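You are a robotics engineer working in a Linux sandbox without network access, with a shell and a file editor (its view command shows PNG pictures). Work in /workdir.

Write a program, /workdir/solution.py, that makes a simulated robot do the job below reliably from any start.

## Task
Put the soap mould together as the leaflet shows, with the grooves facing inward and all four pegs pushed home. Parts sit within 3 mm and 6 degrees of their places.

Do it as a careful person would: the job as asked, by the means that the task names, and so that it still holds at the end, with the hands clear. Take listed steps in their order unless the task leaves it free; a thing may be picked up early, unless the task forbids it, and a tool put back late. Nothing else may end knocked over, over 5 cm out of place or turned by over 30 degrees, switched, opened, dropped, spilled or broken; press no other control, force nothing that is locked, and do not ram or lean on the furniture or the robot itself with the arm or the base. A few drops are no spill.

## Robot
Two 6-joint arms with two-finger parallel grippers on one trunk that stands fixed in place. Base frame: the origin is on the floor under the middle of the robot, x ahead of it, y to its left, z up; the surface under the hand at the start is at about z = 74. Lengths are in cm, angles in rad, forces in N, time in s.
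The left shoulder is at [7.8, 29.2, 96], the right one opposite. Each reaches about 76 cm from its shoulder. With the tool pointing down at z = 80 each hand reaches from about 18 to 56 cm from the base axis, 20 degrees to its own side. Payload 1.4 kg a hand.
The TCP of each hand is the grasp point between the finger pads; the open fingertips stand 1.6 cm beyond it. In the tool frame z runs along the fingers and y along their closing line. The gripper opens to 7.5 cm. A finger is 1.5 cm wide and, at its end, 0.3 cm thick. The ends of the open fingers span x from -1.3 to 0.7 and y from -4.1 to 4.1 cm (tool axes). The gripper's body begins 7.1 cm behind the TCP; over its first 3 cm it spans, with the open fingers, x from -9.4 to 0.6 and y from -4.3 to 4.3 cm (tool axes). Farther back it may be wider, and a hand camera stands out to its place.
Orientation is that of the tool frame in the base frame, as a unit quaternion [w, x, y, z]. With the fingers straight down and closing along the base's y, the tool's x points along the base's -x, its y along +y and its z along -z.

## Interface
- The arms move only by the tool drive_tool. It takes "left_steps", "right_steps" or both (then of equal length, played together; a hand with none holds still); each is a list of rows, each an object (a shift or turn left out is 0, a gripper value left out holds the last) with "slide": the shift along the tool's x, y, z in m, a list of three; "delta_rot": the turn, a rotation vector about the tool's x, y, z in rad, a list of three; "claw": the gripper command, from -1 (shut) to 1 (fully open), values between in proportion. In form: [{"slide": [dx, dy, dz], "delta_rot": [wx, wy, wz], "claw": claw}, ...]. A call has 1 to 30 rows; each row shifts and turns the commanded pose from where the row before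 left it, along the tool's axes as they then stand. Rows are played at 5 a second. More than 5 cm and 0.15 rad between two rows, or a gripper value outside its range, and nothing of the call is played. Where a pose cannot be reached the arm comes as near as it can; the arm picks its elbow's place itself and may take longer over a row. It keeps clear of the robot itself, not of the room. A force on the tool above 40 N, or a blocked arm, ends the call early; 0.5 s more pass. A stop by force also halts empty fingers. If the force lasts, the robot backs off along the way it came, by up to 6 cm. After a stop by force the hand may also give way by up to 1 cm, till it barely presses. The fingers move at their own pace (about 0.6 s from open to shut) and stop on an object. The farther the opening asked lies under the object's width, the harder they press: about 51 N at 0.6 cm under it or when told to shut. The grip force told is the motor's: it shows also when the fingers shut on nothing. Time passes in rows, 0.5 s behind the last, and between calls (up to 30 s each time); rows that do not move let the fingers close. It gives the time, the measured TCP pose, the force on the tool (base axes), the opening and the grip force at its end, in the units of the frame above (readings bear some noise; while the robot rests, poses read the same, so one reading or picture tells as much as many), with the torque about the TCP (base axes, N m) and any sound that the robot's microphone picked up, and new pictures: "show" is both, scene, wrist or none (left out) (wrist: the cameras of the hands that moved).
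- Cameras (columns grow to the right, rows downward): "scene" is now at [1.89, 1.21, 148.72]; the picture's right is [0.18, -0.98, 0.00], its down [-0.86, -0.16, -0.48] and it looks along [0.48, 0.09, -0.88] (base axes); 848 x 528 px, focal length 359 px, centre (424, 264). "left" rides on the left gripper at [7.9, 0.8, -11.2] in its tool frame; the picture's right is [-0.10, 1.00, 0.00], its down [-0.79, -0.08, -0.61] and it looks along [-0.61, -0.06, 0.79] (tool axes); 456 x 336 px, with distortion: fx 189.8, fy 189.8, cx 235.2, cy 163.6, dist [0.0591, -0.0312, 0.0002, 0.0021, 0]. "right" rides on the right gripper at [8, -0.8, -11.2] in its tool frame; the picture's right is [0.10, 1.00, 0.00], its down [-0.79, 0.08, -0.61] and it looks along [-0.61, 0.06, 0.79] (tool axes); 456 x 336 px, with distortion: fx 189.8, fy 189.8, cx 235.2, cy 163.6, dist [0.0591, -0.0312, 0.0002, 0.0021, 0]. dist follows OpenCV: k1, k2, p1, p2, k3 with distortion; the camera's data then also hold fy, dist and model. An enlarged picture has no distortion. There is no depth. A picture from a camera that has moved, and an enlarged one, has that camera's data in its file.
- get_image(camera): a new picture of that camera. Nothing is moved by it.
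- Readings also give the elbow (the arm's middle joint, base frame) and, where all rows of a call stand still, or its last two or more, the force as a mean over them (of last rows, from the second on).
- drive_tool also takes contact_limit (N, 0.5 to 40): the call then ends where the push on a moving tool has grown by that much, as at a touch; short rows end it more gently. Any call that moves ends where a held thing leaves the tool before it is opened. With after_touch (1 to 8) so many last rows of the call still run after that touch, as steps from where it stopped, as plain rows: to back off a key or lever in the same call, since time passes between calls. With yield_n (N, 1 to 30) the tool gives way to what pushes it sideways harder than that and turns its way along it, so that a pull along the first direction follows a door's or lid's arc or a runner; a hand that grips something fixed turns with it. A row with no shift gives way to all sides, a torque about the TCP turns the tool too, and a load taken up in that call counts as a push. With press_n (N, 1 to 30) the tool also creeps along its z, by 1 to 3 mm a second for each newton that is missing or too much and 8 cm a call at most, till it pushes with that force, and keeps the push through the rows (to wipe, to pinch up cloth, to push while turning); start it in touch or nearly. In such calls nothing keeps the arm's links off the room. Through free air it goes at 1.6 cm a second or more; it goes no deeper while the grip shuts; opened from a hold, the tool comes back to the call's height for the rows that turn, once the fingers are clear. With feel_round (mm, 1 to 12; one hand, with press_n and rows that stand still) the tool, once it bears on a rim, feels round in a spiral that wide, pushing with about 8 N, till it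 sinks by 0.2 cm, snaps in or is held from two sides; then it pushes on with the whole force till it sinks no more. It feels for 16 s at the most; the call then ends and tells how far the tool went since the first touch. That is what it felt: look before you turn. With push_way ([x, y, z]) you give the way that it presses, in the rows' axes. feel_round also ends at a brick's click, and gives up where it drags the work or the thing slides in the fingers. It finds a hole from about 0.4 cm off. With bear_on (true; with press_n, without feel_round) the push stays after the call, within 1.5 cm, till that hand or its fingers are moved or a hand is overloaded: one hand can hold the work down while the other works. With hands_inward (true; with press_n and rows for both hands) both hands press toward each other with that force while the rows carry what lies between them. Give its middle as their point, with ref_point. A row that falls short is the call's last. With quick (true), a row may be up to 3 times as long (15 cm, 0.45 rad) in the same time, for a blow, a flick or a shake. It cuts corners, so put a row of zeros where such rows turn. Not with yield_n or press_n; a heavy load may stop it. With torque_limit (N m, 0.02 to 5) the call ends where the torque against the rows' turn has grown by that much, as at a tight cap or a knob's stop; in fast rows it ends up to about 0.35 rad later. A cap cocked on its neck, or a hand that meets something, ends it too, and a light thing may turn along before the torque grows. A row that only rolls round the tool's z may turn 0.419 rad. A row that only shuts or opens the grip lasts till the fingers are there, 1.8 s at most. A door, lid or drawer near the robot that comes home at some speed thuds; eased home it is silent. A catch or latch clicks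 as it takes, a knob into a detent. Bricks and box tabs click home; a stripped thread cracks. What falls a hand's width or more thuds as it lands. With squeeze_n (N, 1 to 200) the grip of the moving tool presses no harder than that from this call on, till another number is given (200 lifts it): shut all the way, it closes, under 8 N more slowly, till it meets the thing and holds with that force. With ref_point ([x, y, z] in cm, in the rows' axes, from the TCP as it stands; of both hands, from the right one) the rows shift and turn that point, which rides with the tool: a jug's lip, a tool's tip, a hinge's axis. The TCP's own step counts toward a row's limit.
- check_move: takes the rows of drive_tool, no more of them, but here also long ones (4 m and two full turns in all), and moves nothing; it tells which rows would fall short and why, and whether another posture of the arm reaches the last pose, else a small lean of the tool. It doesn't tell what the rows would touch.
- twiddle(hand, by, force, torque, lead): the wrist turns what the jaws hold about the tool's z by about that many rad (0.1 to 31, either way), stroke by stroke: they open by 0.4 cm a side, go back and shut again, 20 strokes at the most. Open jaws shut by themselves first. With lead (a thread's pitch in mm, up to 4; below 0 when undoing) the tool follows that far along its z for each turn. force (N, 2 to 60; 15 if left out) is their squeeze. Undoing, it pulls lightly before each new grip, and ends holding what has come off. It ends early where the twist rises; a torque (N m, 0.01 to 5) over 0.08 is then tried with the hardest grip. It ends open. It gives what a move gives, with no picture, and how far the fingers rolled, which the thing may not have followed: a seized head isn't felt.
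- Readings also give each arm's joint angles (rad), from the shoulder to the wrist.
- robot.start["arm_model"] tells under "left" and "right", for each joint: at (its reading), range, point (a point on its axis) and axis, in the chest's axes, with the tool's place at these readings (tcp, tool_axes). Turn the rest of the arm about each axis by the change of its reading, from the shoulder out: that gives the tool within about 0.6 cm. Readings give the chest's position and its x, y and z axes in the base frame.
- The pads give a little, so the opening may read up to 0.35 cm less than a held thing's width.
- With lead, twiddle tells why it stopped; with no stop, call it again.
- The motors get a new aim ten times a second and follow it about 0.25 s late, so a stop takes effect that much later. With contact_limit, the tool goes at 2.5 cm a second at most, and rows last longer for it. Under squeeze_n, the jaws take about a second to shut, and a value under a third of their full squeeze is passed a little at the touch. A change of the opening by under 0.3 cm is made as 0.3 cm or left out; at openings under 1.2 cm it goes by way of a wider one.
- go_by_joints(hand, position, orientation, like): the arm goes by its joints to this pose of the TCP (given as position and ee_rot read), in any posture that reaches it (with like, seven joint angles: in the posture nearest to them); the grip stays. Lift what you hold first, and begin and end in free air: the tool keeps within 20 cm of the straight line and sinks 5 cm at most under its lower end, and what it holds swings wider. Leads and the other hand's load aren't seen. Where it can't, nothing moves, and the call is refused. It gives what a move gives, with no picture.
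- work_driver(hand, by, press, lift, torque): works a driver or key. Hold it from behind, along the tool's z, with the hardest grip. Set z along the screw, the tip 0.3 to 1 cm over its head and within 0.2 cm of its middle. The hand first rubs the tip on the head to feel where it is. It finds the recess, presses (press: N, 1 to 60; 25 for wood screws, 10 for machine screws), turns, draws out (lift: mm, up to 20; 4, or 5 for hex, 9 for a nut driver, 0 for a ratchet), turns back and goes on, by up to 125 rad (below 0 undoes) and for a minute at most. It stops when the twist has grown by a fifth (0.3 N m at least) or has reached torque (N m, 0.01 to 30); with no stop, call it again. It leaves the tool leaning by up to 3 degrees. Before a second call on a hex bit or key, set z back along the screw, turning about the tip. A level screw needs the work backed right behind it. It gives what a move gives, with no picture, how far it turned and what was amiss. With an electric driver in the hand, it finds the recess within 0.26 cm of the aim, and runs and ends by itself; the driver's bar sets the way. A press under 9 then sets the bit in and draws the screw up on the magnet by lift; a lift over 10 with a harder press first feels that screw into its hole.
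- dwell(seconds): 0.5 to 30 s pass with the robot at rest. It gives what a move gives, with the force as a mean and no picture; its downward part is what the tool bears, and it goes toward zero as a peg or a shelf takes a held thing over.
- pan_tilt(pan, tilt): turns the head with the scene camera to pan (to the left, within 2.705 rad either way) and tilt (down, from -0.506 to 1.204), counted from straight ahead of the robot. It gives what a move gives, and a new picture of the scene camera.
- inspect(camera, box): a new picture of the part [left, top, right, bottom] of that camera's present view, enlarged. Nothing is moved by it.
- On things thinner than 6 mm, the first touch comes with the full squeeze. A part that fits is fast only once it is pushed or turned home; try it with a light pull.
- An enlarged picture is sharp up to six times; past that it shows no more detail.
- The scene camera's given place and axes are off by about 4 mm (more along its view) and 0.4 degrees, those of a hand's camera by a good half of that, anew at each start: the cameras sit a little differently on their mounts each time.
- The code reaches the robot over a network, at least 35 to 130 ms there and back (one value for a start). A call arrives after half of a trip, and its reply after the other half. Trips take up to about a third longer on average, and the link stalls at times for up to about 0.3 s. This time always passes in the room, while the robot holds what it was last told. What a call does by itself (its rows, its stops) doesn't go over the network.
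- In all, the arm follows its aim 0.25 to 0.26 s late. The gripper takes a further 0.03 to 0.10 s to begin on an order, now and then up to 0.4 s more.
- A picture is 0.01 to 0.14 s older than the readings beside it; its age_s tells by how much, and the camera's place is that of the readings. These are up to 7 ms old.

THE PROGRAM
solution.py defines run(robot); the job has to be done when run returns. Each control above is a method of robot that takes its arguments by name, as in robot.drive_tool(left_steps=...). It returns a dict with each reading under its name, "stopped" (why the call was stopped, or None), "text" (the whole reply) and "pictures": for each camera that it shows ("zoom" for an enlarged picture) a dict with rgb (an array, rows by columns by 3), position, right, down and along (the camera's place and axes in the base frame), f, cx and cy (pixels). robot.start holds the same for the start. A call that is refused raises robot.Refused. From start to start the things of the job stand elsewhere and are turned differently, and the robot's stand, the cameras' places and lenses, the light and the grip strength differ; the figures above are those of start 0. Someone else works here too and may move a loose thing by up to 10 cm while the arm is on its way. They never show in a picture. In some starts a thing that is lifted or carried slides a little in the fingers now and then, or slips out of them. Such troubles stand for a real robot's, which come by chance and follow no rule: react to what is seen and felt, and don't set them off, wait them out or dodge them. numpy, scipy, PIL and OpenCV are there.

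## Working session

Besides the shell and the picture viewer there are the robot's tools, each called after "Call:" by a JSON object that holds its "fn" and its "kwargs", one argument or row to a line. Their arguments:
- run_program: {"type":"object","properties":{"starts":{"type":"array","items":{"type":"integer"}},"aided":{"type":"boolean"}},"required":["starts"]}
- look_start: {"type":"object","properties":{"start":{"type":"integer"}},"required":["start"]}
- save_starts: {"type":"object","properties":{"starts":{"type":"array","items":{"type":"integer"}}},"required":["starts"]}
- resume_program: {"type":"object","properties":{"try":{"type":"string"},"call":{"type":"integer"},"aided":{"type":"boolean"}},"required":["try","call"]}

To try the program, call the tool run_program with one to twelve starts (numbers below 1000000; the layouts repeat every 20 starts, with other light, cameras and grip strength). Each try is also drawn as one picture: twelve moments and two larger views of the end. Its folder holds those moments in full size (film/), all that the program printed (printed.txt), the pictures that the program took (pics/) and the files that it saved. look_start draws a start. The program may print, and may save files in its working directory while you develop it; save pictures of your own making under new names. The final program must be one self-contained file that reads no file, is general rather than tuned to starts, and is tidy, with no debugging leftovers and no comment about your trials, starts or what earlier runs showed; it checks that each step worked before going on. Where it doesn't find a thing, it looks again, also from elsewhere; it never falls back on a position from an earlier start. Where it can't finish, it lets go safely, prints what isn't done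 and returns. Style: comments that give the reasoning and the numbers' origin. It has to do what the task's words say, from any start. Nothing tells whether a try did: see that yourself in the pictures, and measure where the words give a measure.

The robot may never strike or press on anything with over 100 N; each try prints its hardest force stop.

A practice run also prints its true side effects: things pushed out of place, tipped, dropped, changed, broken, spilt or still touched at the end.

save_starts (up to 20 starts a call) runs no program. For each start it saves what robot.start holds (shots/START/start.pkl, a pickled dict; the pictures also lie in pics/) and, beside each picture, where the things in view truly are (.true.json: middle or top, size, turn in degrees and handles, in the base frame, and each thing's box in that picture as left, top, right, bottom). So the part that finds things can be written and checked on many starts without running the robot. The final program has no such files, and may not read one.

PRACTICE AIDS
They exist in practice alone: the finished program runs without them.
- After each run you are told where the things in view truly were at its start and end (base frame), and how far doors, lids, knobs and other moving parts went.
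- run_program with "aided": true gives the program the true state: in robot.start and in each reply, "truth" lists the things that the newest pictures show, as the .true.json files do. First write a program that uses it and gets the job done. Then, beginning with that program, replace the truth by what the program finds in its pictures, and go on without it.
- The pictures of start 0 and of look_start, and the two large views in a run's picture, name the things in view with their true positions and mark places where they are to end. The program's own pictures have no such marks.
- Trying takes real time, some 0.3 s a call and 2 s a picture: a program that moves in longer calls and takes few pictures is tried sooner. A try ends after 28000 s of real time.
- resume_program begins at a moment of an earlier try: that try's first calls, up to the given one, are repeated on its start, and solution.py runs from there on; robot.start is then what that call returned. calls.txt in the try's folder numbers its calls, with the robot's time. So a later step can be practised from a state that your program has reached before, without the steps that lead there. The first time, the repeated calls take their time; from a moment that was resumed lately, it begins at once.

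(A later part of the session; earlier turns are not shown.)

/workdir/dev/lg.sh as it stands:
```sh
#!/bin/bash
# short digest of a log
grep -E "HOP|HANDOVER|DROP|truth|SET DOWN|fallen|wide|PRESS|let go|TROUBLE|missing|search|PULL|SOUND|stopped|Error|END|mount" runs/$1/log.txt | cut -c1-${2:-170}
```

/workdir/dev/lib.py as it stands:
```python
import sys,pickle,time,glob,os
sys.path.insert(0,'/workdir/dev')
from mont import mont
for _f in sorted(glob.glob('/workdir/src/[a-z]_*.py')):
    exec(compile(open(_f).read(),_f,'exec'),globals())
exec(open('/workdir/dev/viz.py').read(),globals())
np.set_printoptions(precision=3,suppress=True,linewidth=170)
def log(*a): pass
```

```bash
cd /workdir; sed -n 200,318p src/i_hands.py; sed -n 1,125p src/j_job.py; python - <<'EOF'
import cv2,numpy as np
ims=[cv2.imread(f'runs/054_start109/look{n:03d}.jpg') for n in (8,9,11)]
W=max(i.shape[1] for i in ims)
cv2.imwrite('tmp/v.png',cv2.resize(np.vstack([np.pad(i,((0,0),(0,W-i.shape[1]),(0,0))) for i in ims]),None,fx=.75,fy=.75,interpolation=cv2.INTER_AREA))
EOF
```

```text
    def look_round(self):
        """Look for lost things across the table with the hands' cameras, which so see behind what hides them from the head."""
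        world = self.world
        for arm, heading in itertools.product(world.arms, np.array([-20, 10, 40]) * DEG):
            if arm.load is None and arm.acquainted and not all(thing.found for thing in world.loose()):
                place = ARM_ROOT[arm.side] * [1, 1, 0] + rot_z(arm.sign * heading)[:, 0] * 42 + UP * (TABLE_Z + 15)
                self.travel(arm, pose(place, downward(arm.sign * (heading + np.pi / 2), 0)), FULL_OPENING)
                view = self.look(arm, place * [1, 1, 0] + UP * TABLE_Z, {}).views[0]
                world.search_all(TableMap([view]))

    # -- taking -------------------------------------------------------------

    def come_down(self, arm, thing, goal, opening):
        """Bring the empty hand over a thing and then down to the pose goal(), which follows that thing."""
        if self.world.holder(thing):
            self._swing(arm, backed_off(goal(), Handover.WAIT), opening)
        else:
            self.travel(arm, backed_off(goal()), opening)
        self.look_at(arm, thing, 1.0)
        for _ in range(3):
            self.go(arm, backed_off(goal()), row_cm=2.5)
            self.look_at(arm, thing)
            distance, angle = apart(backed_off(goal()), arm.hand.pose)
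            if distance < 0.6 and angle < 2 * DEG:
                break
        for _ in range(3):
            self.go(arm, goal(), row_cm=1.0)
            self.look_at(arm, thing)
            distance, angle = apart(goal(), arm.hand.pose)
            if distance < 0.25 and angle < 1 * DEG:
                break

    def seize(self, hop):
        arm, part, grip = hop.arm, hop.part, hop.grip

        def on(frame):
            return frame.pose @ pose(R=rot_z(hop.start)) @ grip.pose

        def goal():
            # A part that leans in its stand is set upright by the closing fingers.
            upright = on(part.seat if part.parent in self.world.stands else part)
            return upright @ pose(own_step(upright, on(part))[:3] * [1, 0, 1])

        self.come_down(arm, part, goal, grip.opening)
        off = own_step(on(part), arm.hand.pose)
        arm.set_opening(0)
        if not grip.width - 0.45 < arm.gap < grip.span + 0.25:
            gap = arm.gap
            if gap < grip.width / 2 and not self.world.holder(part):
                self.world.lose(part)
            arm.set_opening(grip.opening)
            self.go(arm, backed_off(arm.hand.pose), row_cm=1.0)
            raise Trouble(f"the fingers closed to {gap:.1f} cm on the {part.name}")
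        if part.seat is not None:
            part.seat.release()
        # The pads centre the part and turn it parallel to themselves.
        arm.load, arm.grip = part, copy.copy(grip)
        arm.grip.pose = grip.shut_to(arm.gap) @ pose(off[:3] * [1, 0, 1], rot_y(off[4]))
        arm.grasp.local = pose(grip.pad)
        part.ride_on(arm.grasp)
        part.pose = arm.hand.pose @ inv(arm.grip.pose)

    def take(self, hop):
        arm, seat = hop.arm, hop.part.seat
        self.seize(hop)
        way, depth = (UP, 0.0) if seat is None else (seat.pose[:3, :3] @ seat.way, seat.depth)
        seized_at = arm.hand.pose
        try:
            self.go(arm, shifted(seized_at, way * (depth + 0.8)), row_cm=0.8)
        except Trouble:
            if seat is not None and not arm.lost_load:
                # A part that sticks would carry off what it sticks in.
                arm.move(seized_at)
                self.let_go(arm, seat)
            raise

    def hand_over(self, plan):
        """Pick up a lying part, if it is not yet held, and pass it upright to the other hand."""
        giver, part = plan.give.arm, plan.part
        if giver.load is None:
            self.take(plan.give)
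        air = Seat("the air", part.kind, None, plan.place)
        self.travel(giver, plan.place @ giver.grip.pose)
        self.look_at_load(giver, air, 0.35, 2.0)
        self.go(giver, plan.place @ giver.grip.pose)
        try:
            self.seize(plan.take)
        except Trouble:
            plan.take.arm.move(backed_off(plan.take.arm.hand.pose, plan.WAIT))
            self.park(plan.take.arm)
            raise
        giver.load = None
        giver.set_opening(giver.grip.opening + 0.8)
        self.go(giver, backed_off(giver.hand.pose, plan.WAIT))
        self.park(giver)

    def pull(self, pull):
        """Draw a thing nearer. Returns whether it is found about where it should have slid to."""
        arm, thing, distance = pull.arm, pull.thing, pull.distance
        self.come_down(arm, thing, lambda: pull.hand(-pull.BEHIND), pull.opening)
        touch, command, drawn = pull.hand(), pull.hand(-pull.BEHIND), -pull.BEHIND
        while drawn < distance - 0.4:
            # The wrist gives way, which lifts the fingertips; each step makes up for that.
            off = step_between(touch, arm.hand.pose)[:3]
            command = shifted(command, pull.way * min(distance - drawn, 1.2) - UP * 0.7 * off[2])
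            self.check(arm, arm.move(command, row_cm=0.6))
            drawn = step_between(touch, arm.hand.pose)[:3] @ pull.way
            log("pulled", drawn, off[2], arm.force)
            if apart(command, arm.hand.pose)[0] > 6:
                break
        free = pull.hand(drawn - pull.BEHIND)
        thing.pose = pull.outcome(max(drawn, 0))
        self.go(arm, shifted(free, UP * 0.3), backed_off(free))
        views = [self.world.head_view(thing.pose[:3, 3], 1100)]
        thing.found = self.world.fit_alone(thing, views, 1.0, 5, starts=60)[0] > self.world.BORNE_OUT
        return thing.found

    # -- placing ------------------------------------------------------------

# ---------------------------------------------------------------------------
# The job: the leaflet's steps in their order, and what to do when one fails.
# ---------------------------------------------------------------------------

class Job:
    PATIENCE = 8            # troubles put up with over any one part before the job is given up
    BASE_X = 38, 43.5       # with its middle this far ahead, both side boards are in easy reach
    AWKWARD = 12.5          # a batten's route that costs more is worth a pull

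    def __init__(self, robot):
        self.robot, self.world = robot, World(robot)
        self.hands = Handling(self.world)
        self.surveyed = self.arranged = False
        self.pulls, self.mendings, self.fetches = (collections.Counter() for _ in range(3))
        self.busy_with, self.proud = None, []

    def open_seats(self):
        """The empty seats of the first step that is not finished."""
        empty = ([seat for seat in step if seat.part is None] for step in self.world.steps)
        return next((seats for seats in empty if seats), [])

    def run(self):
        troubles = collections.Counter()
        while max(troubles.values(), default=0) <= self.PATIENCE:
            try:
                if self.advance():
                    break
            except Exception as trouble:
                # Whatever went wrong, the way on is to look at the table afresh.
                print("Trouble:", trouble)
                log("TROUBLE", trouble, "" if isinstance(trouble, Trouble) else _tb.format_exc())
                troubles[len(self.world.group(self.world.base))] += 1
                self.surveyed = False
        self.finish()

    def wanted(self, arm):
        """Whether to go on with the arm's load: its turn has come, and the grip on it has not failed twice."""
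        return any(seat.kind == arm.load.kind for seat in self.open_seats()) and arm.load.mishaps[arm, arm.grip.name] < 2

    def advance(self):
        """Do the next thing. Returns whether the mould is finished."""
        world, hands = self.world, self.hands
        log(self)
        strangers = [arm for arm in world.arms if not arm.acquainted]
        carrier = next((arm for arm in world.arms if arm.load is not None), None)
        to_mend = [part for part in self.proud if self.mendings[part] < 4]
        if not self.surveyed:
            self.take_stock()
        elif strangers:
            hands.get_acquainted(strangers[0])
        elif carrier and (to_mend or not self.wanted(carrier)):
            self.set_down(carrier)
        elif to_mend:
            self.mend(to_mend[0])
        elif not carrier and not self.arranged:
            self.arranged = not self.arrange()
        elif self.open_seats():
            seats = self.open_seats()
            self.next_hop()
            # Each step of the leaflet is checked before the next one covers it.
            self.surveyed &= any(seat.part is None for seat in seats)
            hands.wary = True
        else:
            return True
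        return False

    def take_stock(self):
        """Get the hands out of the way and see where everything is."""
        world, hands = self.world, self.hands
        for arm in world.arms:
            if arm.lost_load:
                world.lose(arm.load)
                arm.load = None
            if arm.load is None and arm not in hands.parked and arm.gap < 2:
                arm.set_opening(2)
            hands.park(arm)
        if world.head is None:
            world.turn_head()
        world.survey()
        hands.wary = False
        if not world.base.found:
            hands.look_round()
        if not world.base.found:
            raise Trouble("the base does not show")
        self.proud = world.examine()
        self.surveyed, self.arranged = True, False

    # -- bringing things within reach -----------------------------------------

    def batten_cost(self, batten):
        routes = [Planner(self.world, batten, seat, built=True).route(relays=False)
                  for seat in self.world.steps[-1] if seat.part is None]
        return min([route[0].cost for route in routes if route], default=99)

    def pull_batten(self, batten):
        """Pull a batten to where it is easier to take. Returns whether there was such a pull."""
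        here, rated = batten.pose, []
        for pull in pulls_for(self.world, batten, 9) if self.pulls[batten] < 3 else []:
            # The outcome is not certain, so it is rated a centimetre early too.
            costs = []
            for place in [pull.outcome(pull.distance - early) for early in (0, 1)]:
                batten.pose = place
                costs.append(self.batten_cost(batten))
            batten.pose = here
            rated.append((np.mean(costs) + pull.pitch * 3 - pull.distance / 10 + abs(pull.roll), pull))
        if rated:
            pull = min(rated, key=lambda found: found[0])[1]
            log("PULL", batten.name, pull.arm.side, pull.along, pull.pitch / DEG, "roll", pull.roll, pull.distance, min(r[0] for r in rated))
            self.pulls[batten] += 1
            self.surveyed = self.hands.pull(pull)
        return bool(rated)

    def arrange(self):
        """Pull the base or a batten nearer, best before the mould is in the way. Returns whether one was pulled."""
        world = self.world
        awkward = [part for part in world.of_kind("batten") if part in world.loose() and part.found and not part.fallen
                   and self.pulls[part] < 3 and self.batten_cost(part) > self.AWKWARD]
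        ahead = world.base.pose[0, 3]
        bare = len(world.group(world.base)) == 1
        if bare and self.pulls[world.base] < 2 and (ahead > self.BASE_X[1] or awkward and not self.pulls):
            pull = max(pulls_for(world, world.base, min(ahead - self.BASE_X[0], 8)), default=None,
                       key=lambda pull: pull.distance - pull.pitch)
            if pull is not None:
                log("PULL base", pull.arm.side, pull.pitch / DEG, pull.distance)
                self.pulls[world.base] += 1
```

View /workdir/tmp/v.png

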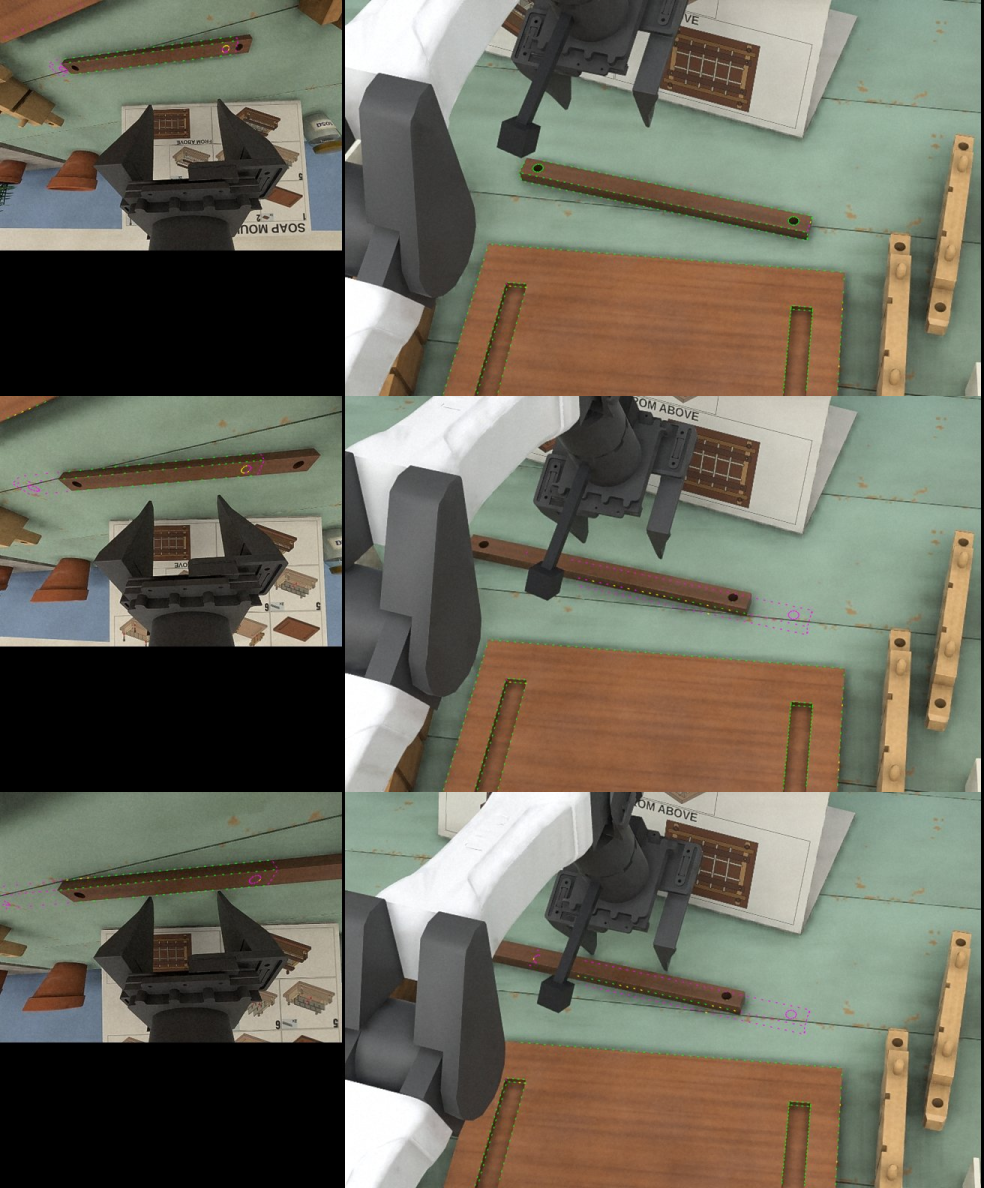

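```bash
cd /workdir; sed -n 95,283p src/d_fit.py
```

```text
    material = np.where(reach < 150, TABLE, UNKNOWN)
    normal, shade = np.tile(UP, (len(rays), 1)), np.zeros(len(rays))
    for thing in things:
        T = thing.pose
        own_eye, own_rays = apply(inv(T), eye), rays @ T[:3, :3]
        t, n = thing.shape.cast(own_eye, own_rays)
        hit = np.flatnonzero(t < reach)
        reach[hit], normal[hit], material[hit] = t[hit], n[hit] @ T[:3, :3].T, thing.shape.material
        shade[hit] = RECESS_SHADE * thing.shape.in_recess(own_eye + own_rays[hit] * t[hit, None])
    return reach, material, normal, shade + WALL_SHADE * (1 - np.clip(normal[:, 2], 0, 1))


class Marks:
    """Points on the visible model edges in one view, with the picture's edges found across each."""

    PEAKS = 4

    def __init__(self, view, parts, things, spacing):
        self.view, self.parts = view, parts
        eye = view.camera.pose[:3, 3]
        rows = [self._sample(part, k, eye, spacing) for k, part in enumerate(parts)]
        points, along, rim, owner = (np.concatenate(column) for column in zip(*rows))
        uv, depth = view.pixels(points)
        across = along[:, ::-1] * [1, -1]
        rays = view.rays(np.vstack([uv, uv - 1.8 * across, uv + 1.8 * across]))
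        found = reach, material, _, _ = look_along(eye, rays, things)
        material[(material == TABLE) & ~view.bare(eye + rays * np.minimum(reach, 200)[:, None])] = UNKNOWN
        reach, material, normal, shade = (a.reshape(3, len(uv), *a.shape[1:]) for a in found)
        distance = np.linalg.norm(points - eye, axis=1)
        material[2, rim] = HOLE
        differs = (material[1] != material[2]) | ((normal[1] * normal[2]).sum(1) < 0.9) | (shade[1] != shade[2])
        differs |= ~np.isclose(reach[1], reach[2], atol=1.5)
        own = np.array([part.shape.material for part in parts])[owner]
        # The robot's model is rough, so edges that run beside it are left out.
        keep = (reach[0] > distance - 0.2) & differs & ((material != ROBOT).all(0) | (own == ROBOT))
        keep &= (reach[1:] > distance - 1.0).all(0)
        # An overexposed camera shows no edge between two pale faces.
        keep &= (shaded(material[1:], shade[1:]) + view.table - tint_of([BRIGHTEST] * 3))[..., 0].min(0) < 0
        self.points, self.uv, self.depth, self.owner = points[keep], uv[keep], depth[keep], owner[keep]
        self.across, self.material, self.shade = across[keep], material[1:, keep], shade[1:, keep]

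    def _sample(self, part, k, eye, spacing):
        T = part.pose
        segments, sparse, rim = part.shape.outline(apply(inv(T), eye))
        segments = apply(T, segments)
        uv, depth = self.view.pixels(segments)
        length = np.linalg.norm(uv[:, 1] - uv[:, 0], axis=1)
        good = (depth.min(1) > 2) & self.view.shows(uv, -20).any(1) & (length > 1.5)
        count = np.where(good, np.maximum(np.round(length / spacing / (1 + sparse)), 1), 0).astype(int)
        index = np.repeat(np.arange(len(count)), count)
        share = (np.arange(len(index)) - (np.cumsum(count) - count)[index] + 0.5) / count[index]
        points = segments[index, 0] + share[:, None] * (segments[index, 1] - segments[index, 0])
        inside = self.view.shows(self.view.pixels(points)[0])
        index = index[inside]
        along = unit(uv[index, 1] - uv[index, 0])
        return points[inside], along, rim[index], np.full(len(index), k)

    def slopes(self, free, load):
        """Pixels across each edge per step of each free frame, in that frame's own axes, and lastly per centimetre
        that the load swells toward the pads."""
        view = self.view
        R = view.camera.pose[:3, :3]
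        lean = ((self.uv - view.centre) * self.across).sum(1) / view.f
        pull = np.c_[self.across, -lean] @ R.T * (view.f / self.depth)[:, None]
        J = np.zeros((len(pull), 6 * len(free) + 1))
        if load in self.parts:
            outward = np.sign(apply(inv(load.pose), self.points)[:, 1]) * (self.owner == self.parts.index(load))
            J[:, -1] = pull @ load.pose[:3, 1] * outward
        for k, node in enumerate(free):
            moves = np.array([node in part.chain() for part in self.parts], float)[self.owner]
            moves -= node in view.camera.chain()
            if moves.any():
                T = node.pose
                own = pull @ T[:3, :3] * moves[:, None]
                J[:, 6 * k:6 * k + 6] = np.c_[own, np.cross(apply(inv(T), self.points), own)]
        return J

    def search(self, radii):
        """Find the best edges within so many pixels across each mark: offsets and how well they suit."""
        if not len(radii):
            self.offset = self.suits = np.zeros((0, self.PEAKS))
            return
        radius = int(radii.max())
        steps = np.arange(-radius - 3, radius + 4)
        line = self.uv[:, None] + steps[:, None] * self.across[:, None]
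        along = self.across[:, None, ::-1] * [1, -1]
        colour = sum(self.view.colours(line + k * along) for k in (-1.2, 0, 1.2)) / 3
        change = np.linalg.norm(colour[:, 2:] - colour[:, :-2], axis=2)[:, 1:-1]
        before, here, after = change[:, :-2], change[:, 1:-1], change[:, 2:]
        tint, sides = tint_of(colour) - self.view.table, (np.s_[:, 1:-5], np.s_[:, 5:-1])
        contrast = here / (colour[:, 3:-3].mean(2) + 30)
        suits = contrast**2 / (contrast**2 + 0.09**2) * ((here > before) & (here >= after))
        for side, material, shade in zip(sides, self.material, self.shade):
            off = unlikeness(tint[side], colour[side] > BRIGHTEST, material[:, None], shade[:, None])
            suits *= 0.08 + 0.92 * np.exp(-0.25 * off)
        # Within one material only the shading tells the sides apart, and it tells which is darker.
        darker = np.sign(self.shade[0] - self.shade[1]) * (self.material[0] == self.material[1])
        darker = np.where(self.material[1] == HOLE, 1, darker)
        suits *= np.where(darker[:, None] * (tint[sides[0]] - tint[sides[1]])[..., 0] < 0, 0.15, 1)
        suits *= self.view.shows(line[:, 3:-3], 2) & (abs(steps[3:-3]) <= radii[:, None])
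        best = np.argsort(-suits, axis=1)[:, :self.PEAKS]
        a, b, c, self.suits = (np.take_along_axis(v, best, 1) for v in (before, here, after, suits))
        self.offset = best - radius + np.clip(0.5 * (c - a) / np.maximum(2 * b - a - c, 1e-3), -0.5, 0.5)

    def support(self):
        """For each mark, how good an edge lies right under it (0 to 1)."""
        return (self.suits * np.exp(-0.5 * (self.offset / 1.0) ** 2)).max(1, initial=0)


class Fit:
    """Moves the frames in `doubt` until the parts' edges match the views.

    doubt maps each frame to its spread along and about its own axes. Afterwards the fit tells how
    well each part is borne out by the pictures.
    """

    EDGE_PX = 0.7       # scatter of a found edge about its model
    SHARED = 6.0        # neighbouring marks share their errors, so they count for less than they number
    STRAY = 0.12        # weight of "no edge here" beside the edges found
    SWELL = 0.01        # rounded edges blur a load's thickness by this much, which must not be taken for distance

    def __init__(self, views, parts, things, doubt, starts=1, rounds=3, spacing=6, load=None):
        self.views, self.parts, self.things, self.free, self.load = views, parts, things, list(doubt), load
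        self.prior = [node.local for node in self.free]
        self.spread = np.concatenate([np.broadcast_to(doubt[node], 6) for node in self.free] + [[self.SWELL]])
        self.spacing, self.random = spacing, np.random.default_rng(0)
        for k in range(rounds):
            self._round(0.4**k if k < rounds - 1 else 0.0, starts if k < 2 and k < rounds - 1 else 1)
        self._mark(0.0)
        self.result = [node.local for node in self.free]

    def undo(self):
        for node, local in zip(self.free, self.prior):
            node.local = local

    def redo(self):
        for node, local in zip(self.free, self.result):
            node.local = local

    def _blur(self, J, width):
        """How far each mark may be off, in pixels, when the doubts are narrowed to this share."""
        return width * np.sqrt(J**2 @ self.spread**2)

    def _mark(self, width):
        self.marks = [Marks(view, self.parts, self.things, self.spacing) for view in self.views]
        slopes = [marks.slopes(self.free, self.load) for marks in self.marks]
        for marks, J in zip(self.marks, slopes):
            marks.search(np.minimum(2.4 * self._blur(J, width) + 4, 48))
        return np.vstack(slopes)

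    def _round(self, width, starts):
        J = self._mark(width)
        offset = np.vstack([marks.offset for marks in self.marks]).astype(np.float32)
        suits = np.vstack([marks.suits for marks in self.marks]).astype(np.float32)
        drift = np.concatenate([own_step(T, node.local) for T, node in zip(self.prior, self.free)] + [[0]])
        stiffness = self.spread**-2.0
        first = np.minimum(self._blur(J, width) * (0.7 if starts == 1 else 0.35), 10)

        def settle(steps):
            for narrowing in (1, 0.75, 0.55, 0.4, 0.27, 0.17, 0.1, 0, 0):
                # Each mark is drawn softly to the edges near it; "near" narrows as the fit settles.
                scatter = (self.EDGE_PX**2 + (first * narrowing) ** 2).astype(np.float32)
                miss = offset - (steps @ J.T).astype(np.float32)[..., None]
                weight = suits * np.exp(miss**2 * (-0.5 / scatter[:, None]))
                total = weight.sum(2)
                scale = 1 / ((total + self.STRAY) * scatter * self.SHARED)
                normal = (J.T * (total * scale)[:, None]) @ J + np.diag(stiffness)
                pull = ((weight * miss).sum(2) * scale) @ J - (steps + drift) * stiffness
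                steps = steps + np.linalg.solve(normal, pull[..., None])[..., 0]
            merit = np.log(total + self.STRAY).sum(1) / self.SHARED - 0.5 * (steps + drift) ** 2 @ stiffness
            return steps[merit.argmax()]

        # Random starts seldom suit many frames at once, so those in much doubt are then tried one by one.
        alone = [mask for mask in np.arange(len(drift)) // 6 == np.arange(1, len(self.free))[:, None]
                 if starts > 1 and self._blur(J * mask, width).max(initial=0) > 4]
        best = np.zeros(len(drift))
        for mask, count in [(1, starts)] + [(mask, min(starts, 14)) for mask in alone]:
            tries = self.random.normal(size=(count, len(drift))) * self.spread * width * mask
            tries[0] = 0
            best = settle(best + tries)
        for node, step in zip(self.free, best[:-1].reshape(-1, 6)):
            node.local = node.local @ stepped(step)

    def support(self, *parts, view=None):
        """Mean support and number of the visible marks of these parts, or of all; in one view, or in all."""
        owners = [k for k, part in enumerate(self.parts) if part in parts or not parts]
        found = np.concatenate([marks.support()[np.isin(marks.owner, owners)]
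                                for k, marks in enumerate(self.marks) if view in (k, None)])
        return (found.mean() if len(found) else 0.0), len(found)
```

```bash
cd /workdir; cat dev/replay.py; cat dev/ghost.py | head -40; dev/lg.sh 054_start106 150 | sed -n 1,45p
```

```text
# replay.py RUN N... : redo looks offline with the present source
import sys,types,pickle,io,glob,os,time
sys.path.insert(0,'/workdir/dev'); import build
prog=sys.modules['prog']=types.ModuleType('prog'); os.chdir('/workdir/tmp')
exec(compile(build.source(False)+'\n'+open('/workdir/dev/viz.py').read().split('def campose')[0]+open('/workdir/dev/hooks.py').read(),'prog','exec'),prog.__dict__)
from prog import *
np.set_printoptions(precision=2,suppress=True,linewidth=170)
class R:
    def inspect(s,**k): return {'pictures':{'zoom':s.pics.pop(0)}}
def state(run,n):
    r=R(); f=open(f'/workdir/runs/{run}/pre{int(n):03d}.pkl','rb'); S=prog._load(f,r)
    r.pics=[{**p,'rgb':cv2.imdecode(p['rgb'],1)} for p in pickle.load(f)]; return S
if __name__=='__main__':
    for n in sys.argv[2:]:
        h,arm,middle,doubts,a,k=state(sys.argv[1],n); t0=time.time()
        first=next(iter(doubts),None)
        if first in h.world.stands: doubts={first:doubts[first],**h.world.play_in(first)}
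        before={d:d.local for d in doubts}
        try:
            fit=h.look(arm,middle,doubts,*a,**k)
            for d in doubts: print(d.name,prog._f(own_step(before[d],d.local)),np.round(fit.support(d if d in fit.parts else arm.load),2))
        except Trouble as e: print(e)
        print(f'{time.time()-t0:.1f}s')
# dry run of the whole job with a perfect robot and blank pictures; catches slips in the control flow
import sys; sys.path.insert(0,'/workdir/dev')
import lib,traceback
from fake import *
lib._tb=traceback
def say(*a):
    if isinstance(a[0],str) and a[0].split()[0] in('HOP','HANDOVER','TROUBLE','SET','PRESS','PULL'): print(*[f'{x:.1f}' if isinstance(x,float) else x for x in a],flush=True)
lib.log=say
class Ghost(Fake):
    Refused=KeyError; blank=False; width={'left':0,'right':0}
    def __init__(s,k):
        super().__init__(k); s.r={k:v for k,v in s.start.items() if k!='pictures'}; s.r['stopped']=None
    def drive_tool(s,left_steps=None,right_steps=None,**k):
        side='left' if left_steps else 'right'; w,x,y,z=s.r[side+'_ee_rot']; T=pose(s.r[side+'_position'],Rotation.from_quat([x,y,z,w]).as_matrix())
        rows=left_steps or right_steps; assert len(rows)<=30
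        for row in rows:
            assert np.linalg.norm(row['slide'])<=0.05 and np.linalg.norm(row['delta_rot'])<=0.15
            T=T@stepped(np.r_[np.array(row['slide'])*100,row['delta_rot']])
            if min((joints_for(side,T)-JOINT_LOW).min(),(JOINT_HIGH-joints_for(side,T)).min())<-0.011: print('  out of reach',side,joints_for(side,T))
            if 'claw' in row: s.r[side+'_finger_gap']=max((row['claw']+1)/2*7.5,s.width[side]-0.05)
        x,y,z,w=Rotation.from_matrix(T[:3,:3]).as_quat(); s.r[side+'_ee_rot']=[w,x,y,z]; s.r[side+'_position']=T[:3,3]; return dict(s.r)
    def inspect(s,camera,box):
        if not s.blank: return super().inspect(camera,box)
        arm=next((a for a in s.J.world.arms if a.side==camera),None); T=s.J.world.head.pose if arm is None else arm.reading@arm.mount
        return {'pictures':{'zoom':dict(rgb=np.full((84,114,3),100,np.uint8),f=45,cx=57,cy=42,position=T[:3,3],right=T[:3,0],down=T[:3,1],along=T[:3,2])}}
Fit._round=(lambda f: lambda s,*a: None if G.blank else f(s,*a))(Fit._round)
Fit.support=(lambda f: lambda s,*a,**k: (0.6,100) if G.blank else f(s,*a,**k))(Fit.support)
lib.groove_sign=(lambda f: lambda *a: 1 if G.blank else f(*a))(lib.groove_sign)
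def seize(s,hop,f=Handling.seize): G.width[hop.arm.side]=hop.grip.width; f(s,hop)
Handling.seize=seize
for k in map(int,sys.argv[1].split(',')):
    G=Ghost(k); G.J=J=Job(G); J.take_stock(); G.blank=True; W=J.world; W.survey=lambda:None; print('== layout',k)
    for a in sys.argv[2:]:
        name,x,y,yaw,roll=a.split(','); p=next(p for p in W.parts if p.name==name); W.lose(p); p.found=p.fallen=True
        p.pose=Obstacles(W,[p]).rests(pose([float(x),float(y),80],rot_z(float(yaw)*DEG)@(rot_y if p.kind=='peg' else rot_x)(float(roll)*DEG)),p.shape,np.array([float(x),float(y),1e4]))[-1]
    J.run()
  18 search base 0.72 False [47.66 6.27 73.82] 85.90 0.14
  39 search long rack 0.62 False [50.22 39.72 73.84] 6.31 0.07
  59 search short rack 0.55 False [41.89 -35.58 73.77] -19.94 0.15
  69 search side board 1 0.59 False [49.99 31.63 73.80] -179.94 0.17
  69 search side board 2 0.63 False [49.06 27.31 73.79] 177.11 0.20
  88 search end board 1 0.58 False [56.52 -14.50 73.74] -4.74 0.18
  89 search end board 2 0.61 False [51.95 -19.71 73.80] -1.89 0.21
  98 search batten 1 0.52 False [51.12 54.28 73.97] 29.39 0.04
  98 search batten 2 0.80 False [64.62 7.99 73.86] -84.79 0.03
 105 search peg block 0.58 False [57.36 -36.89 73.81] -5.39 0.12
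 128 mount [ 0.09 -0.12  0.30 | 0.0  0.0  0.0] 0.55 82 look 2
 137 mount [-0.49 -0.06  0.09 | 0.0 -0.1 -0.1] 0.42 80 look 4
 138 PULL base left 30.00 6.00
 173 PULL batten 2 left -9 20.00 roll -1 4.50 8.56
 199 HOP end board 2 right at 0, heading 180, pitch 15 -> a free place at (39, 6) 8.04 2
 238 let go end board 2 [-0.09 -0.17  0.00 |-0.0 -0.0 -0.1]
 238 HOP end board 2 left at 0, heading 0, pitch 10 -> end board at (13, 0) 4.00 1
 284 let go end board 2 [ 0.04 -0.05  0.02 |-0.1  0.1  0.0]
 284 HOP end board 1 right at 0, heading 180, pitch 20 -> end board at (-13, 0) 4.20 1
 322 let go end board 1 [-0.00 -0.01  0.02 | 0.4  0.0  0.1]
 337 HOP side board 1 left at 4, heading 0, pitch 45 -> a free place at (51, -21) 11.47 2
 376 let go side board 1 [ 0.02 -0.21 -0.00 |-0.0  0.0 -0.6]
 376 HOP side board 1 right at 0, heading 0, pitch 10 -> side board at (0, 8) 4.00 1
 436 let go side board 1 [ 0.07  0.01  0.00 | 0.6  0.1 -0.0]
 436 HOP side board 2 left at 2, heading 0, pitch 40 -> side board at (0, -8) 6.95 1
 477 wide 0.16 0.49 360 [-0.86  0.16  0.01 | 0.3  0.7  2.0] look 64
 488 TROUBLE the left hand's camera does not show what it should 
 515 HOP side board 2 left at 2, heading 0, pitch 40 -> side board at (0, -8) 7.72 1
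 531 TROUBLE the side board 2 has its grooves the other way 
 559 SET DOWN side board 2 a free place at (33, 42)
 569 TROUBLE the side board 2 has its grooves the other way 
 588 SET DOWN side board 2 a free place at (33, 42)
 621 let go side board 2 [ 0.01  0.25 -0.00 | 0.0  0.0 -0.8]
 634 HOP side board 2 left at 2, heading 0, pitch 35 -> side board at (0, -8) 7.28 1
 824 TROUBLE the side board 2 does not go into its seat 
 848 HOP side board 2 left at 2, heading 0, pitch 35 -> side board at (0, -8) 8.13 1
 864 TROUBLE the side board 2 has its grooves the other way 
 892 SET DOWN side board 2 a free place at (51, 27)
 924 let go side board 2 [-0.83 -0.27 -0.00 | 0.0 -0.0 -0.2]
 939 HOP side board 2 left at 0, heading 180, pitch 10 -> a free place at (33, 42) 15.19 2
 968 TROUBLE the side board 2 has its grooves the other way 
 983 HOP side board 2 left at 0, heading 180, pitch 10 -> a free place at (54, 30) 12.63 2
1009 let go side board 2 [-0.03  0.11 -0.00 |-0.0  0.0 -0.1]
1009 HOP side board 2 left at 4, heading 0, pitch 40 -> side board at (0, -8) 7.74 1
1066 let go side board 2 [ 0.06 -0.07 -0.00 |-0.9 -0.1  0.1]
```

```bash
cd /workdir; awk '$1>=436 && $1<=700' runs/054_start106/log.txt | grep -v "examined" | cut -c1-200 | head -75
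```

```text
 436    look 56 r un 4 sup 0.52 0.53 low 0.45 hand [ 0.00 -0.09  0.03 | 0.1  0.1 -0.0] base [-0.02 -0.00  0.00 |-0.0 -0.0  0.0] 0.66
 436 let go side board 1 [ 0.07  0.01  0.00 | 0.6  0.1 -0.0]
 436 STATE 255 open ['side board at (0, -8)'] 1
 436 HOP side board 2 left at 2, heading 0, pitch 40 -> side board at (0, -8) 6.95 1
 442    move r 35 gap 2.77 by [-24.05 -62.01 14.26] lag [-0.02 -0.09 -0.00 |-0.3 -0.0  0.1] F [1, -2, 1] 
 446    move l 20 open 2.8 gap 2.74 by [33.74 -28.75 -11.15] lag [ 0.12 -0.17  0.21 |-0.0  0.0  0.0] F [0, 1, 0] 
 447    look 57 l un 218 sup 0.60 0.60 low 0.46 hand [ 0.03 -0.28 -0.18 | 0.4 -0.3 -0.2] side board 2 [ 0.00 -0.00 -0.00 |-0.0  0.0  0.0] 0.63
 448    move l 3 gap 2.74 by [0.15 0.51 -6.10] lag [ 0.16 -0.11  0.18 |-0.2  0.1  0.2] F [-1, 0, 1] 
 450    look 58 l un 6 sup 0.47 0.58 low 0.43 hand [-0.06 -0.10 -0.01 |-0.1  0.0  0.0] side board 2 [-0.01 -0.00 -0.00 |-0.0  0.0  0.0] 0.59
 451    move l 4 gap 2.74 by [1.12 0.14 -2.95] lag [ 0.02 -0.12  0.20 |-0.1  0.2  0.2] F [-1, 0, 0] 
 453    look 59 l un 3 sup 0.43 0.58 low 0.46 hand [-0.06  0.01 -0.01 | 0.0  0.1 -0.0] side board 2 [ 0.01  0.00 -0.00 |-0.0 -0.0  0.0] 0.53
 453    move l 1 gap 2.74 by [-0.07 0.11 -0.25] lag [ 0.07 -0.11  0.26 |-0.2  0.2  0.2] F [-1, 0, 0] 
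 455    look 60 l un 0 sup 0.43 0.58 low 0.46 hand [-0.01  0.00  0.01 | 0.0  0.0  0.0] side board 2 [ 0.00 -0.00 -0.00 |-0.0 -0.0  0.0] 0.53
 456    move l 1 gap 2.74 by [-0.13 0.12 -0.35] lag [ 0.15 -0.12  0.27 |-0.2  0.3  0.2] F [0, 0, 1] 
 457    look 61 l un 0 sup 0.44 0.57 low 0.47 hand [-0.01 -0.01  0.01 |-0.1 -0.1 -0.0] side board 2 [-0.00 -0.00  0.00 |-0.0 -0.0 -0.0] 0.53
 459    move l 2 open 0.0 gap 1.37 by [-0.15 0.12 -0.27] lag [ 0.14 -0.13  0.24 |-0.1 -0.2 -0.1] F [0, 0, 1] 
 460    move l 2 gap 1.37 by [-0.03 0.11 0.65] lag [-0.19 -0.08 -0.13 |-0.1  0.6  0.2] F [1, -1, -2] 
 460 swing 0 0.05 0
 468    move l 24 gap 1.37 by [9.65 -19.82 9.23] lag [ 0.08  0.14  0.00 | 0.8  0.1  0.3] F [3, -1, -3] 
 471    look 62 l un 56 sup 0.35 0.29 0.57 low 0.39 hand [ 1.14  0.02 -0.11 |-0.3  0.6 -1.1] grasp [-0.01 -0.07  0.03 |-0.4  0.5  0.2] 0.44
 474    move l 5 gap 1.37 by [-0.05 -1.01 -6.87] lag [-0.01  0.17 -0.14 | 0.8  0.6  0.3] F [-4, 1, -1] 
 476    look 63 l un 8 sup 0.19 0.19 0.39 low 0.16 hand [-0.33 -0.07 -0.11 |-0.4 -1.1 -0.3] grasp [ 0.00  0.04 -0.03 | 0.1 -0.1  0.1] 0.16
 477 wide 0.16 0.49 360 [-0.86  0.16  0.01 | 0.3  0.7  2.0] look 64
 480    move l 4 gap 1.37 by [-0.77 0.71 -1.01] lag [ 0.27 -0.12  0.13 |-0.1 -0.6 -0.2] F [4, -1, -1] 
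 483 weak 0.15 194
 484 weak 0.14 193
 484 lost 0.15 194 look 65
 488    move l 1 gap 1.37 by [0.20 0.09 -0.27] lag [ 0.03 -0.07  0.14 | 0.1  0.1 -0.2] F [-4, 2, -2] 
 488 TROUBLE the left hand's camera does not show what it should 
 488 STATE 287 open ['side board at (0, -8)'] 1
 488 swing 0 0.08 0
 502    move l 38 gap 1.37 by [-44.65 48.37 19.80] lag [ 0.16 -0.02  0.13 | 0.3 -0.2 -0.1] F [0, 1, 0] 
 515 STATE 299 open ['side board at (0, -8)'] 1
 515 HOP side board 2 left at 2, heading 0, pitch 40 -> side board at (0, -8) 7.72 1
 515 swing 0 0.08 0
 529    move l 35 gap 1.37 by [44.63 -48.31 -12.49] lag [ 0.00  0.03  0.05 | 0.8  0.0 -0.0] F [1, -1, -2] 
 531    look 66 l un 268 sup 0.32 0.30 0.48 low 0.27 hand [ 0.65 -0.13  0.28 | 0.3 -0.4  0.2] grasp [ 0.04 -0.01  0.39 |-0.4  0.1 -0.9] 0.27
 531 TROUBLE the side board 2 has its grooves the other way 
 531 STATE 304 open ['side board at (0, -8)'] 1
 531 swing 0 0.08 0
 545    move l 35 gap 1.37 by [-44.78 48.29 12.93] lag [ 0.18 -0.15  0.22 | 0.5 -0.2 -0.1] F [-1, -1, -1] 
 557 STATE 316 open ['side board at (0, -8)'] 1
 559 SET DOWN side board 2 a free place at (33, 42)
 559 swing 0 0.12 0
 567    move l 14 gap 1.37 by [21.37 -16.11 -10.93] lag [ 0.08 -0.30  0.02 |-0.5  0.2 -0.0] F [-2, 0, -2] 
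 569    look 67 l un 173 sup 0.52 0.38 0.38 low 0.28 hand [-0.88  0.31  0.15 | 0.9  0.8  1.0] grasp [-0.05 -0.03 -0.03 | 0.1 -0.9 -0.7] 0.28
 569 TROUBLE the side board 2 has its grooves the other way 
 569 STATE 320 open ['side board at (0, -8)'] 1
 569 swing 0 0.12 0
 575    move l 14 gap 1.37 by [-21.63 16.56 10.84] lag [ 0.16 -0.16  0.19 | 0.6  0.1  0.2] F [1, 1, 0] 
 586 STATE 331 open ['side board at (0, -8)'] 1
 588 SET DOWN side board 2 a free place at (33, 42)
 588 swing 0 0.12 0
 597    move l 15 gap 1.37 by [21.67 -16.90 -11.57] lag [ 0.04 -0.34  0.09 |-0.6  0.1 -0.1] F [-1, 0, -2] 
 600    look 68 l un 86 sup 0.52 0.46 0.46 low 0.36 hand [-0.15  0.06  0.05 |-0.2  0.2 -0.1] grasp [ 0.08 -0.03  0.55 | 0.2 -0.1 -0.3] 0.36
 603    move l 7 gap 1.37 by [0.05 -0.01 -9.89] lag [ 0.14 -0.40  0.03 |-0.6 -0.1 -0.3] F [0, 0, 0] 
 605    look 69 l un 10 sup 0.46 0.47 0.37 low 0.37 hand [-0.11  0.08 -0.15 |-0.0  0.3 -0.0] grasp [ 0.01 -0.04 -0.05 | 0.2 -0.1 -0.3] 0.37
 608    move l 6 gap 1.37 by [-0.10 0.45 -1.56] lag [ 0.10 -0.09  0.36 | 0.3  0.0 -0.1] F [-2, 0, 7] 
 610    look 70 l un 2 sup 0.43 0.44 0.44 low 0.31 hand [ 0.00 -0.04 -0.12 | 0.1 -0.1  0.0] grasp [ 0.02  0.00  0.04 | 0.1 -0.2 -0.1] 0.38
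 610 stage -0.33 try 0 short 0.30 [-0.17 -0.17 -0.31 | 0.7 -0.9 -0.1] [-1.90 -0.50 6.60]
 612    move l 2 gap 1.37 by [-0.13 0.17 0.22] lag [ 0.10 -0.18  0.11 | 0.2 -0.2 -0.2] F [0, 0, -3] 
 613    move l 3 gap 1.37 by [-0.10 0.18 -0.91] lag [ 0.09 -0.07  0.54 | 0.6  0.0 -0.2] F [-2, -2, 11] 
 615    look 71 l un 1 sup 0.43 0.44 0.46 low 0.29 hand [ 0.06 -0.04 -0.11 | 0.2 -0.1  0.0] grasp [ 0.01  0.00  0.03 |-0.0  0.1 -0.0] 0.41
 615 stage -0.33 try 1 short 0.23 [-0.14 -0.18 -0.30 | 0.7 -0.7  0.1] [-1.80 -1.60 11.20]
 617    move l 1 gap 1.37 by [0.05 0.10 -0.11] lag [ 0.02 -0.16  0.21 |-0.1  0.3  0.1] F [0, 2, 1] 
 618    move l 2 open 2.8 gap 2.74 by [-0.02 0.16 -0.21] lag [ 0.17 -0.18  0.20 |-0.0 -0.0  0.1] F [0, -1, -1] 
 619    move l 4 gap 2.74 by [-0.02 -1.24 2.62] lag [ 0.10 -0.17  0.08 |-0.2  0.4  0.1] F [0, 1, -1] 
 621    look 72 l un 4 sup 0.48 0.40 low 0.41 hand [-0.04  0.07  0.15 |-0.4  0.0 -0.1] side board 2 [-0.07 -0.25 -0.00 | 0.0  0.0 -0.2] 0.43
 621 let go side board 2 [ 0.01  0.25 -0.00 | 0.0  0.0 -0.8]
 621 STATE 353 open ['side board at (0, -8)'] 1
 624    move l 15 gap 2.74 by [-22.35 18.89 16.98] lag [ 0.19 -0.15  0.18 | 0.2  0.1 -0.1] F [0, 1, 0] 
 634 STATE 364 open ['side board at (0, -8)'] 1
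 634 STATE 364 open ['side board at (0, -8)'] 1
 634 HOP side board 2 left at 2, heading 0, pitch 35 -> side board at (0, -8) 7.28 1
 638    move l 13 open 2.8 gap 2.74 by [21.96 -17.35 -11.77] lag [ 0.07 -0.11  0.15 |-0.0 -0.2 -0.4] F [1, 0, 1] 
```

```bash
cd /workdir; cat > dev/mont.py <<'EOF'
import cv2,numpy as np,sys
ims=[cv2.imread(f'/workdir/runs/{sys.argv[1]}/look{int(n):03d}.jpg') for n in sys.argv[3:]]
W=max(i.shape[1] for i in ims); s=float(sys.argv[2])
cv2.imwrite('/workdir/tmp/v.png',cv2.resize(np.vstack([np.pad(i,((0,0),(0,W-i.shape[1]),(0,0))) for i in ims]),None,fx=s,fy=s,interpolation=cv2.INTER_AREA))
EOF
python dev/mont.py 054_start106 1 62 63
```

```text
(no output)
```

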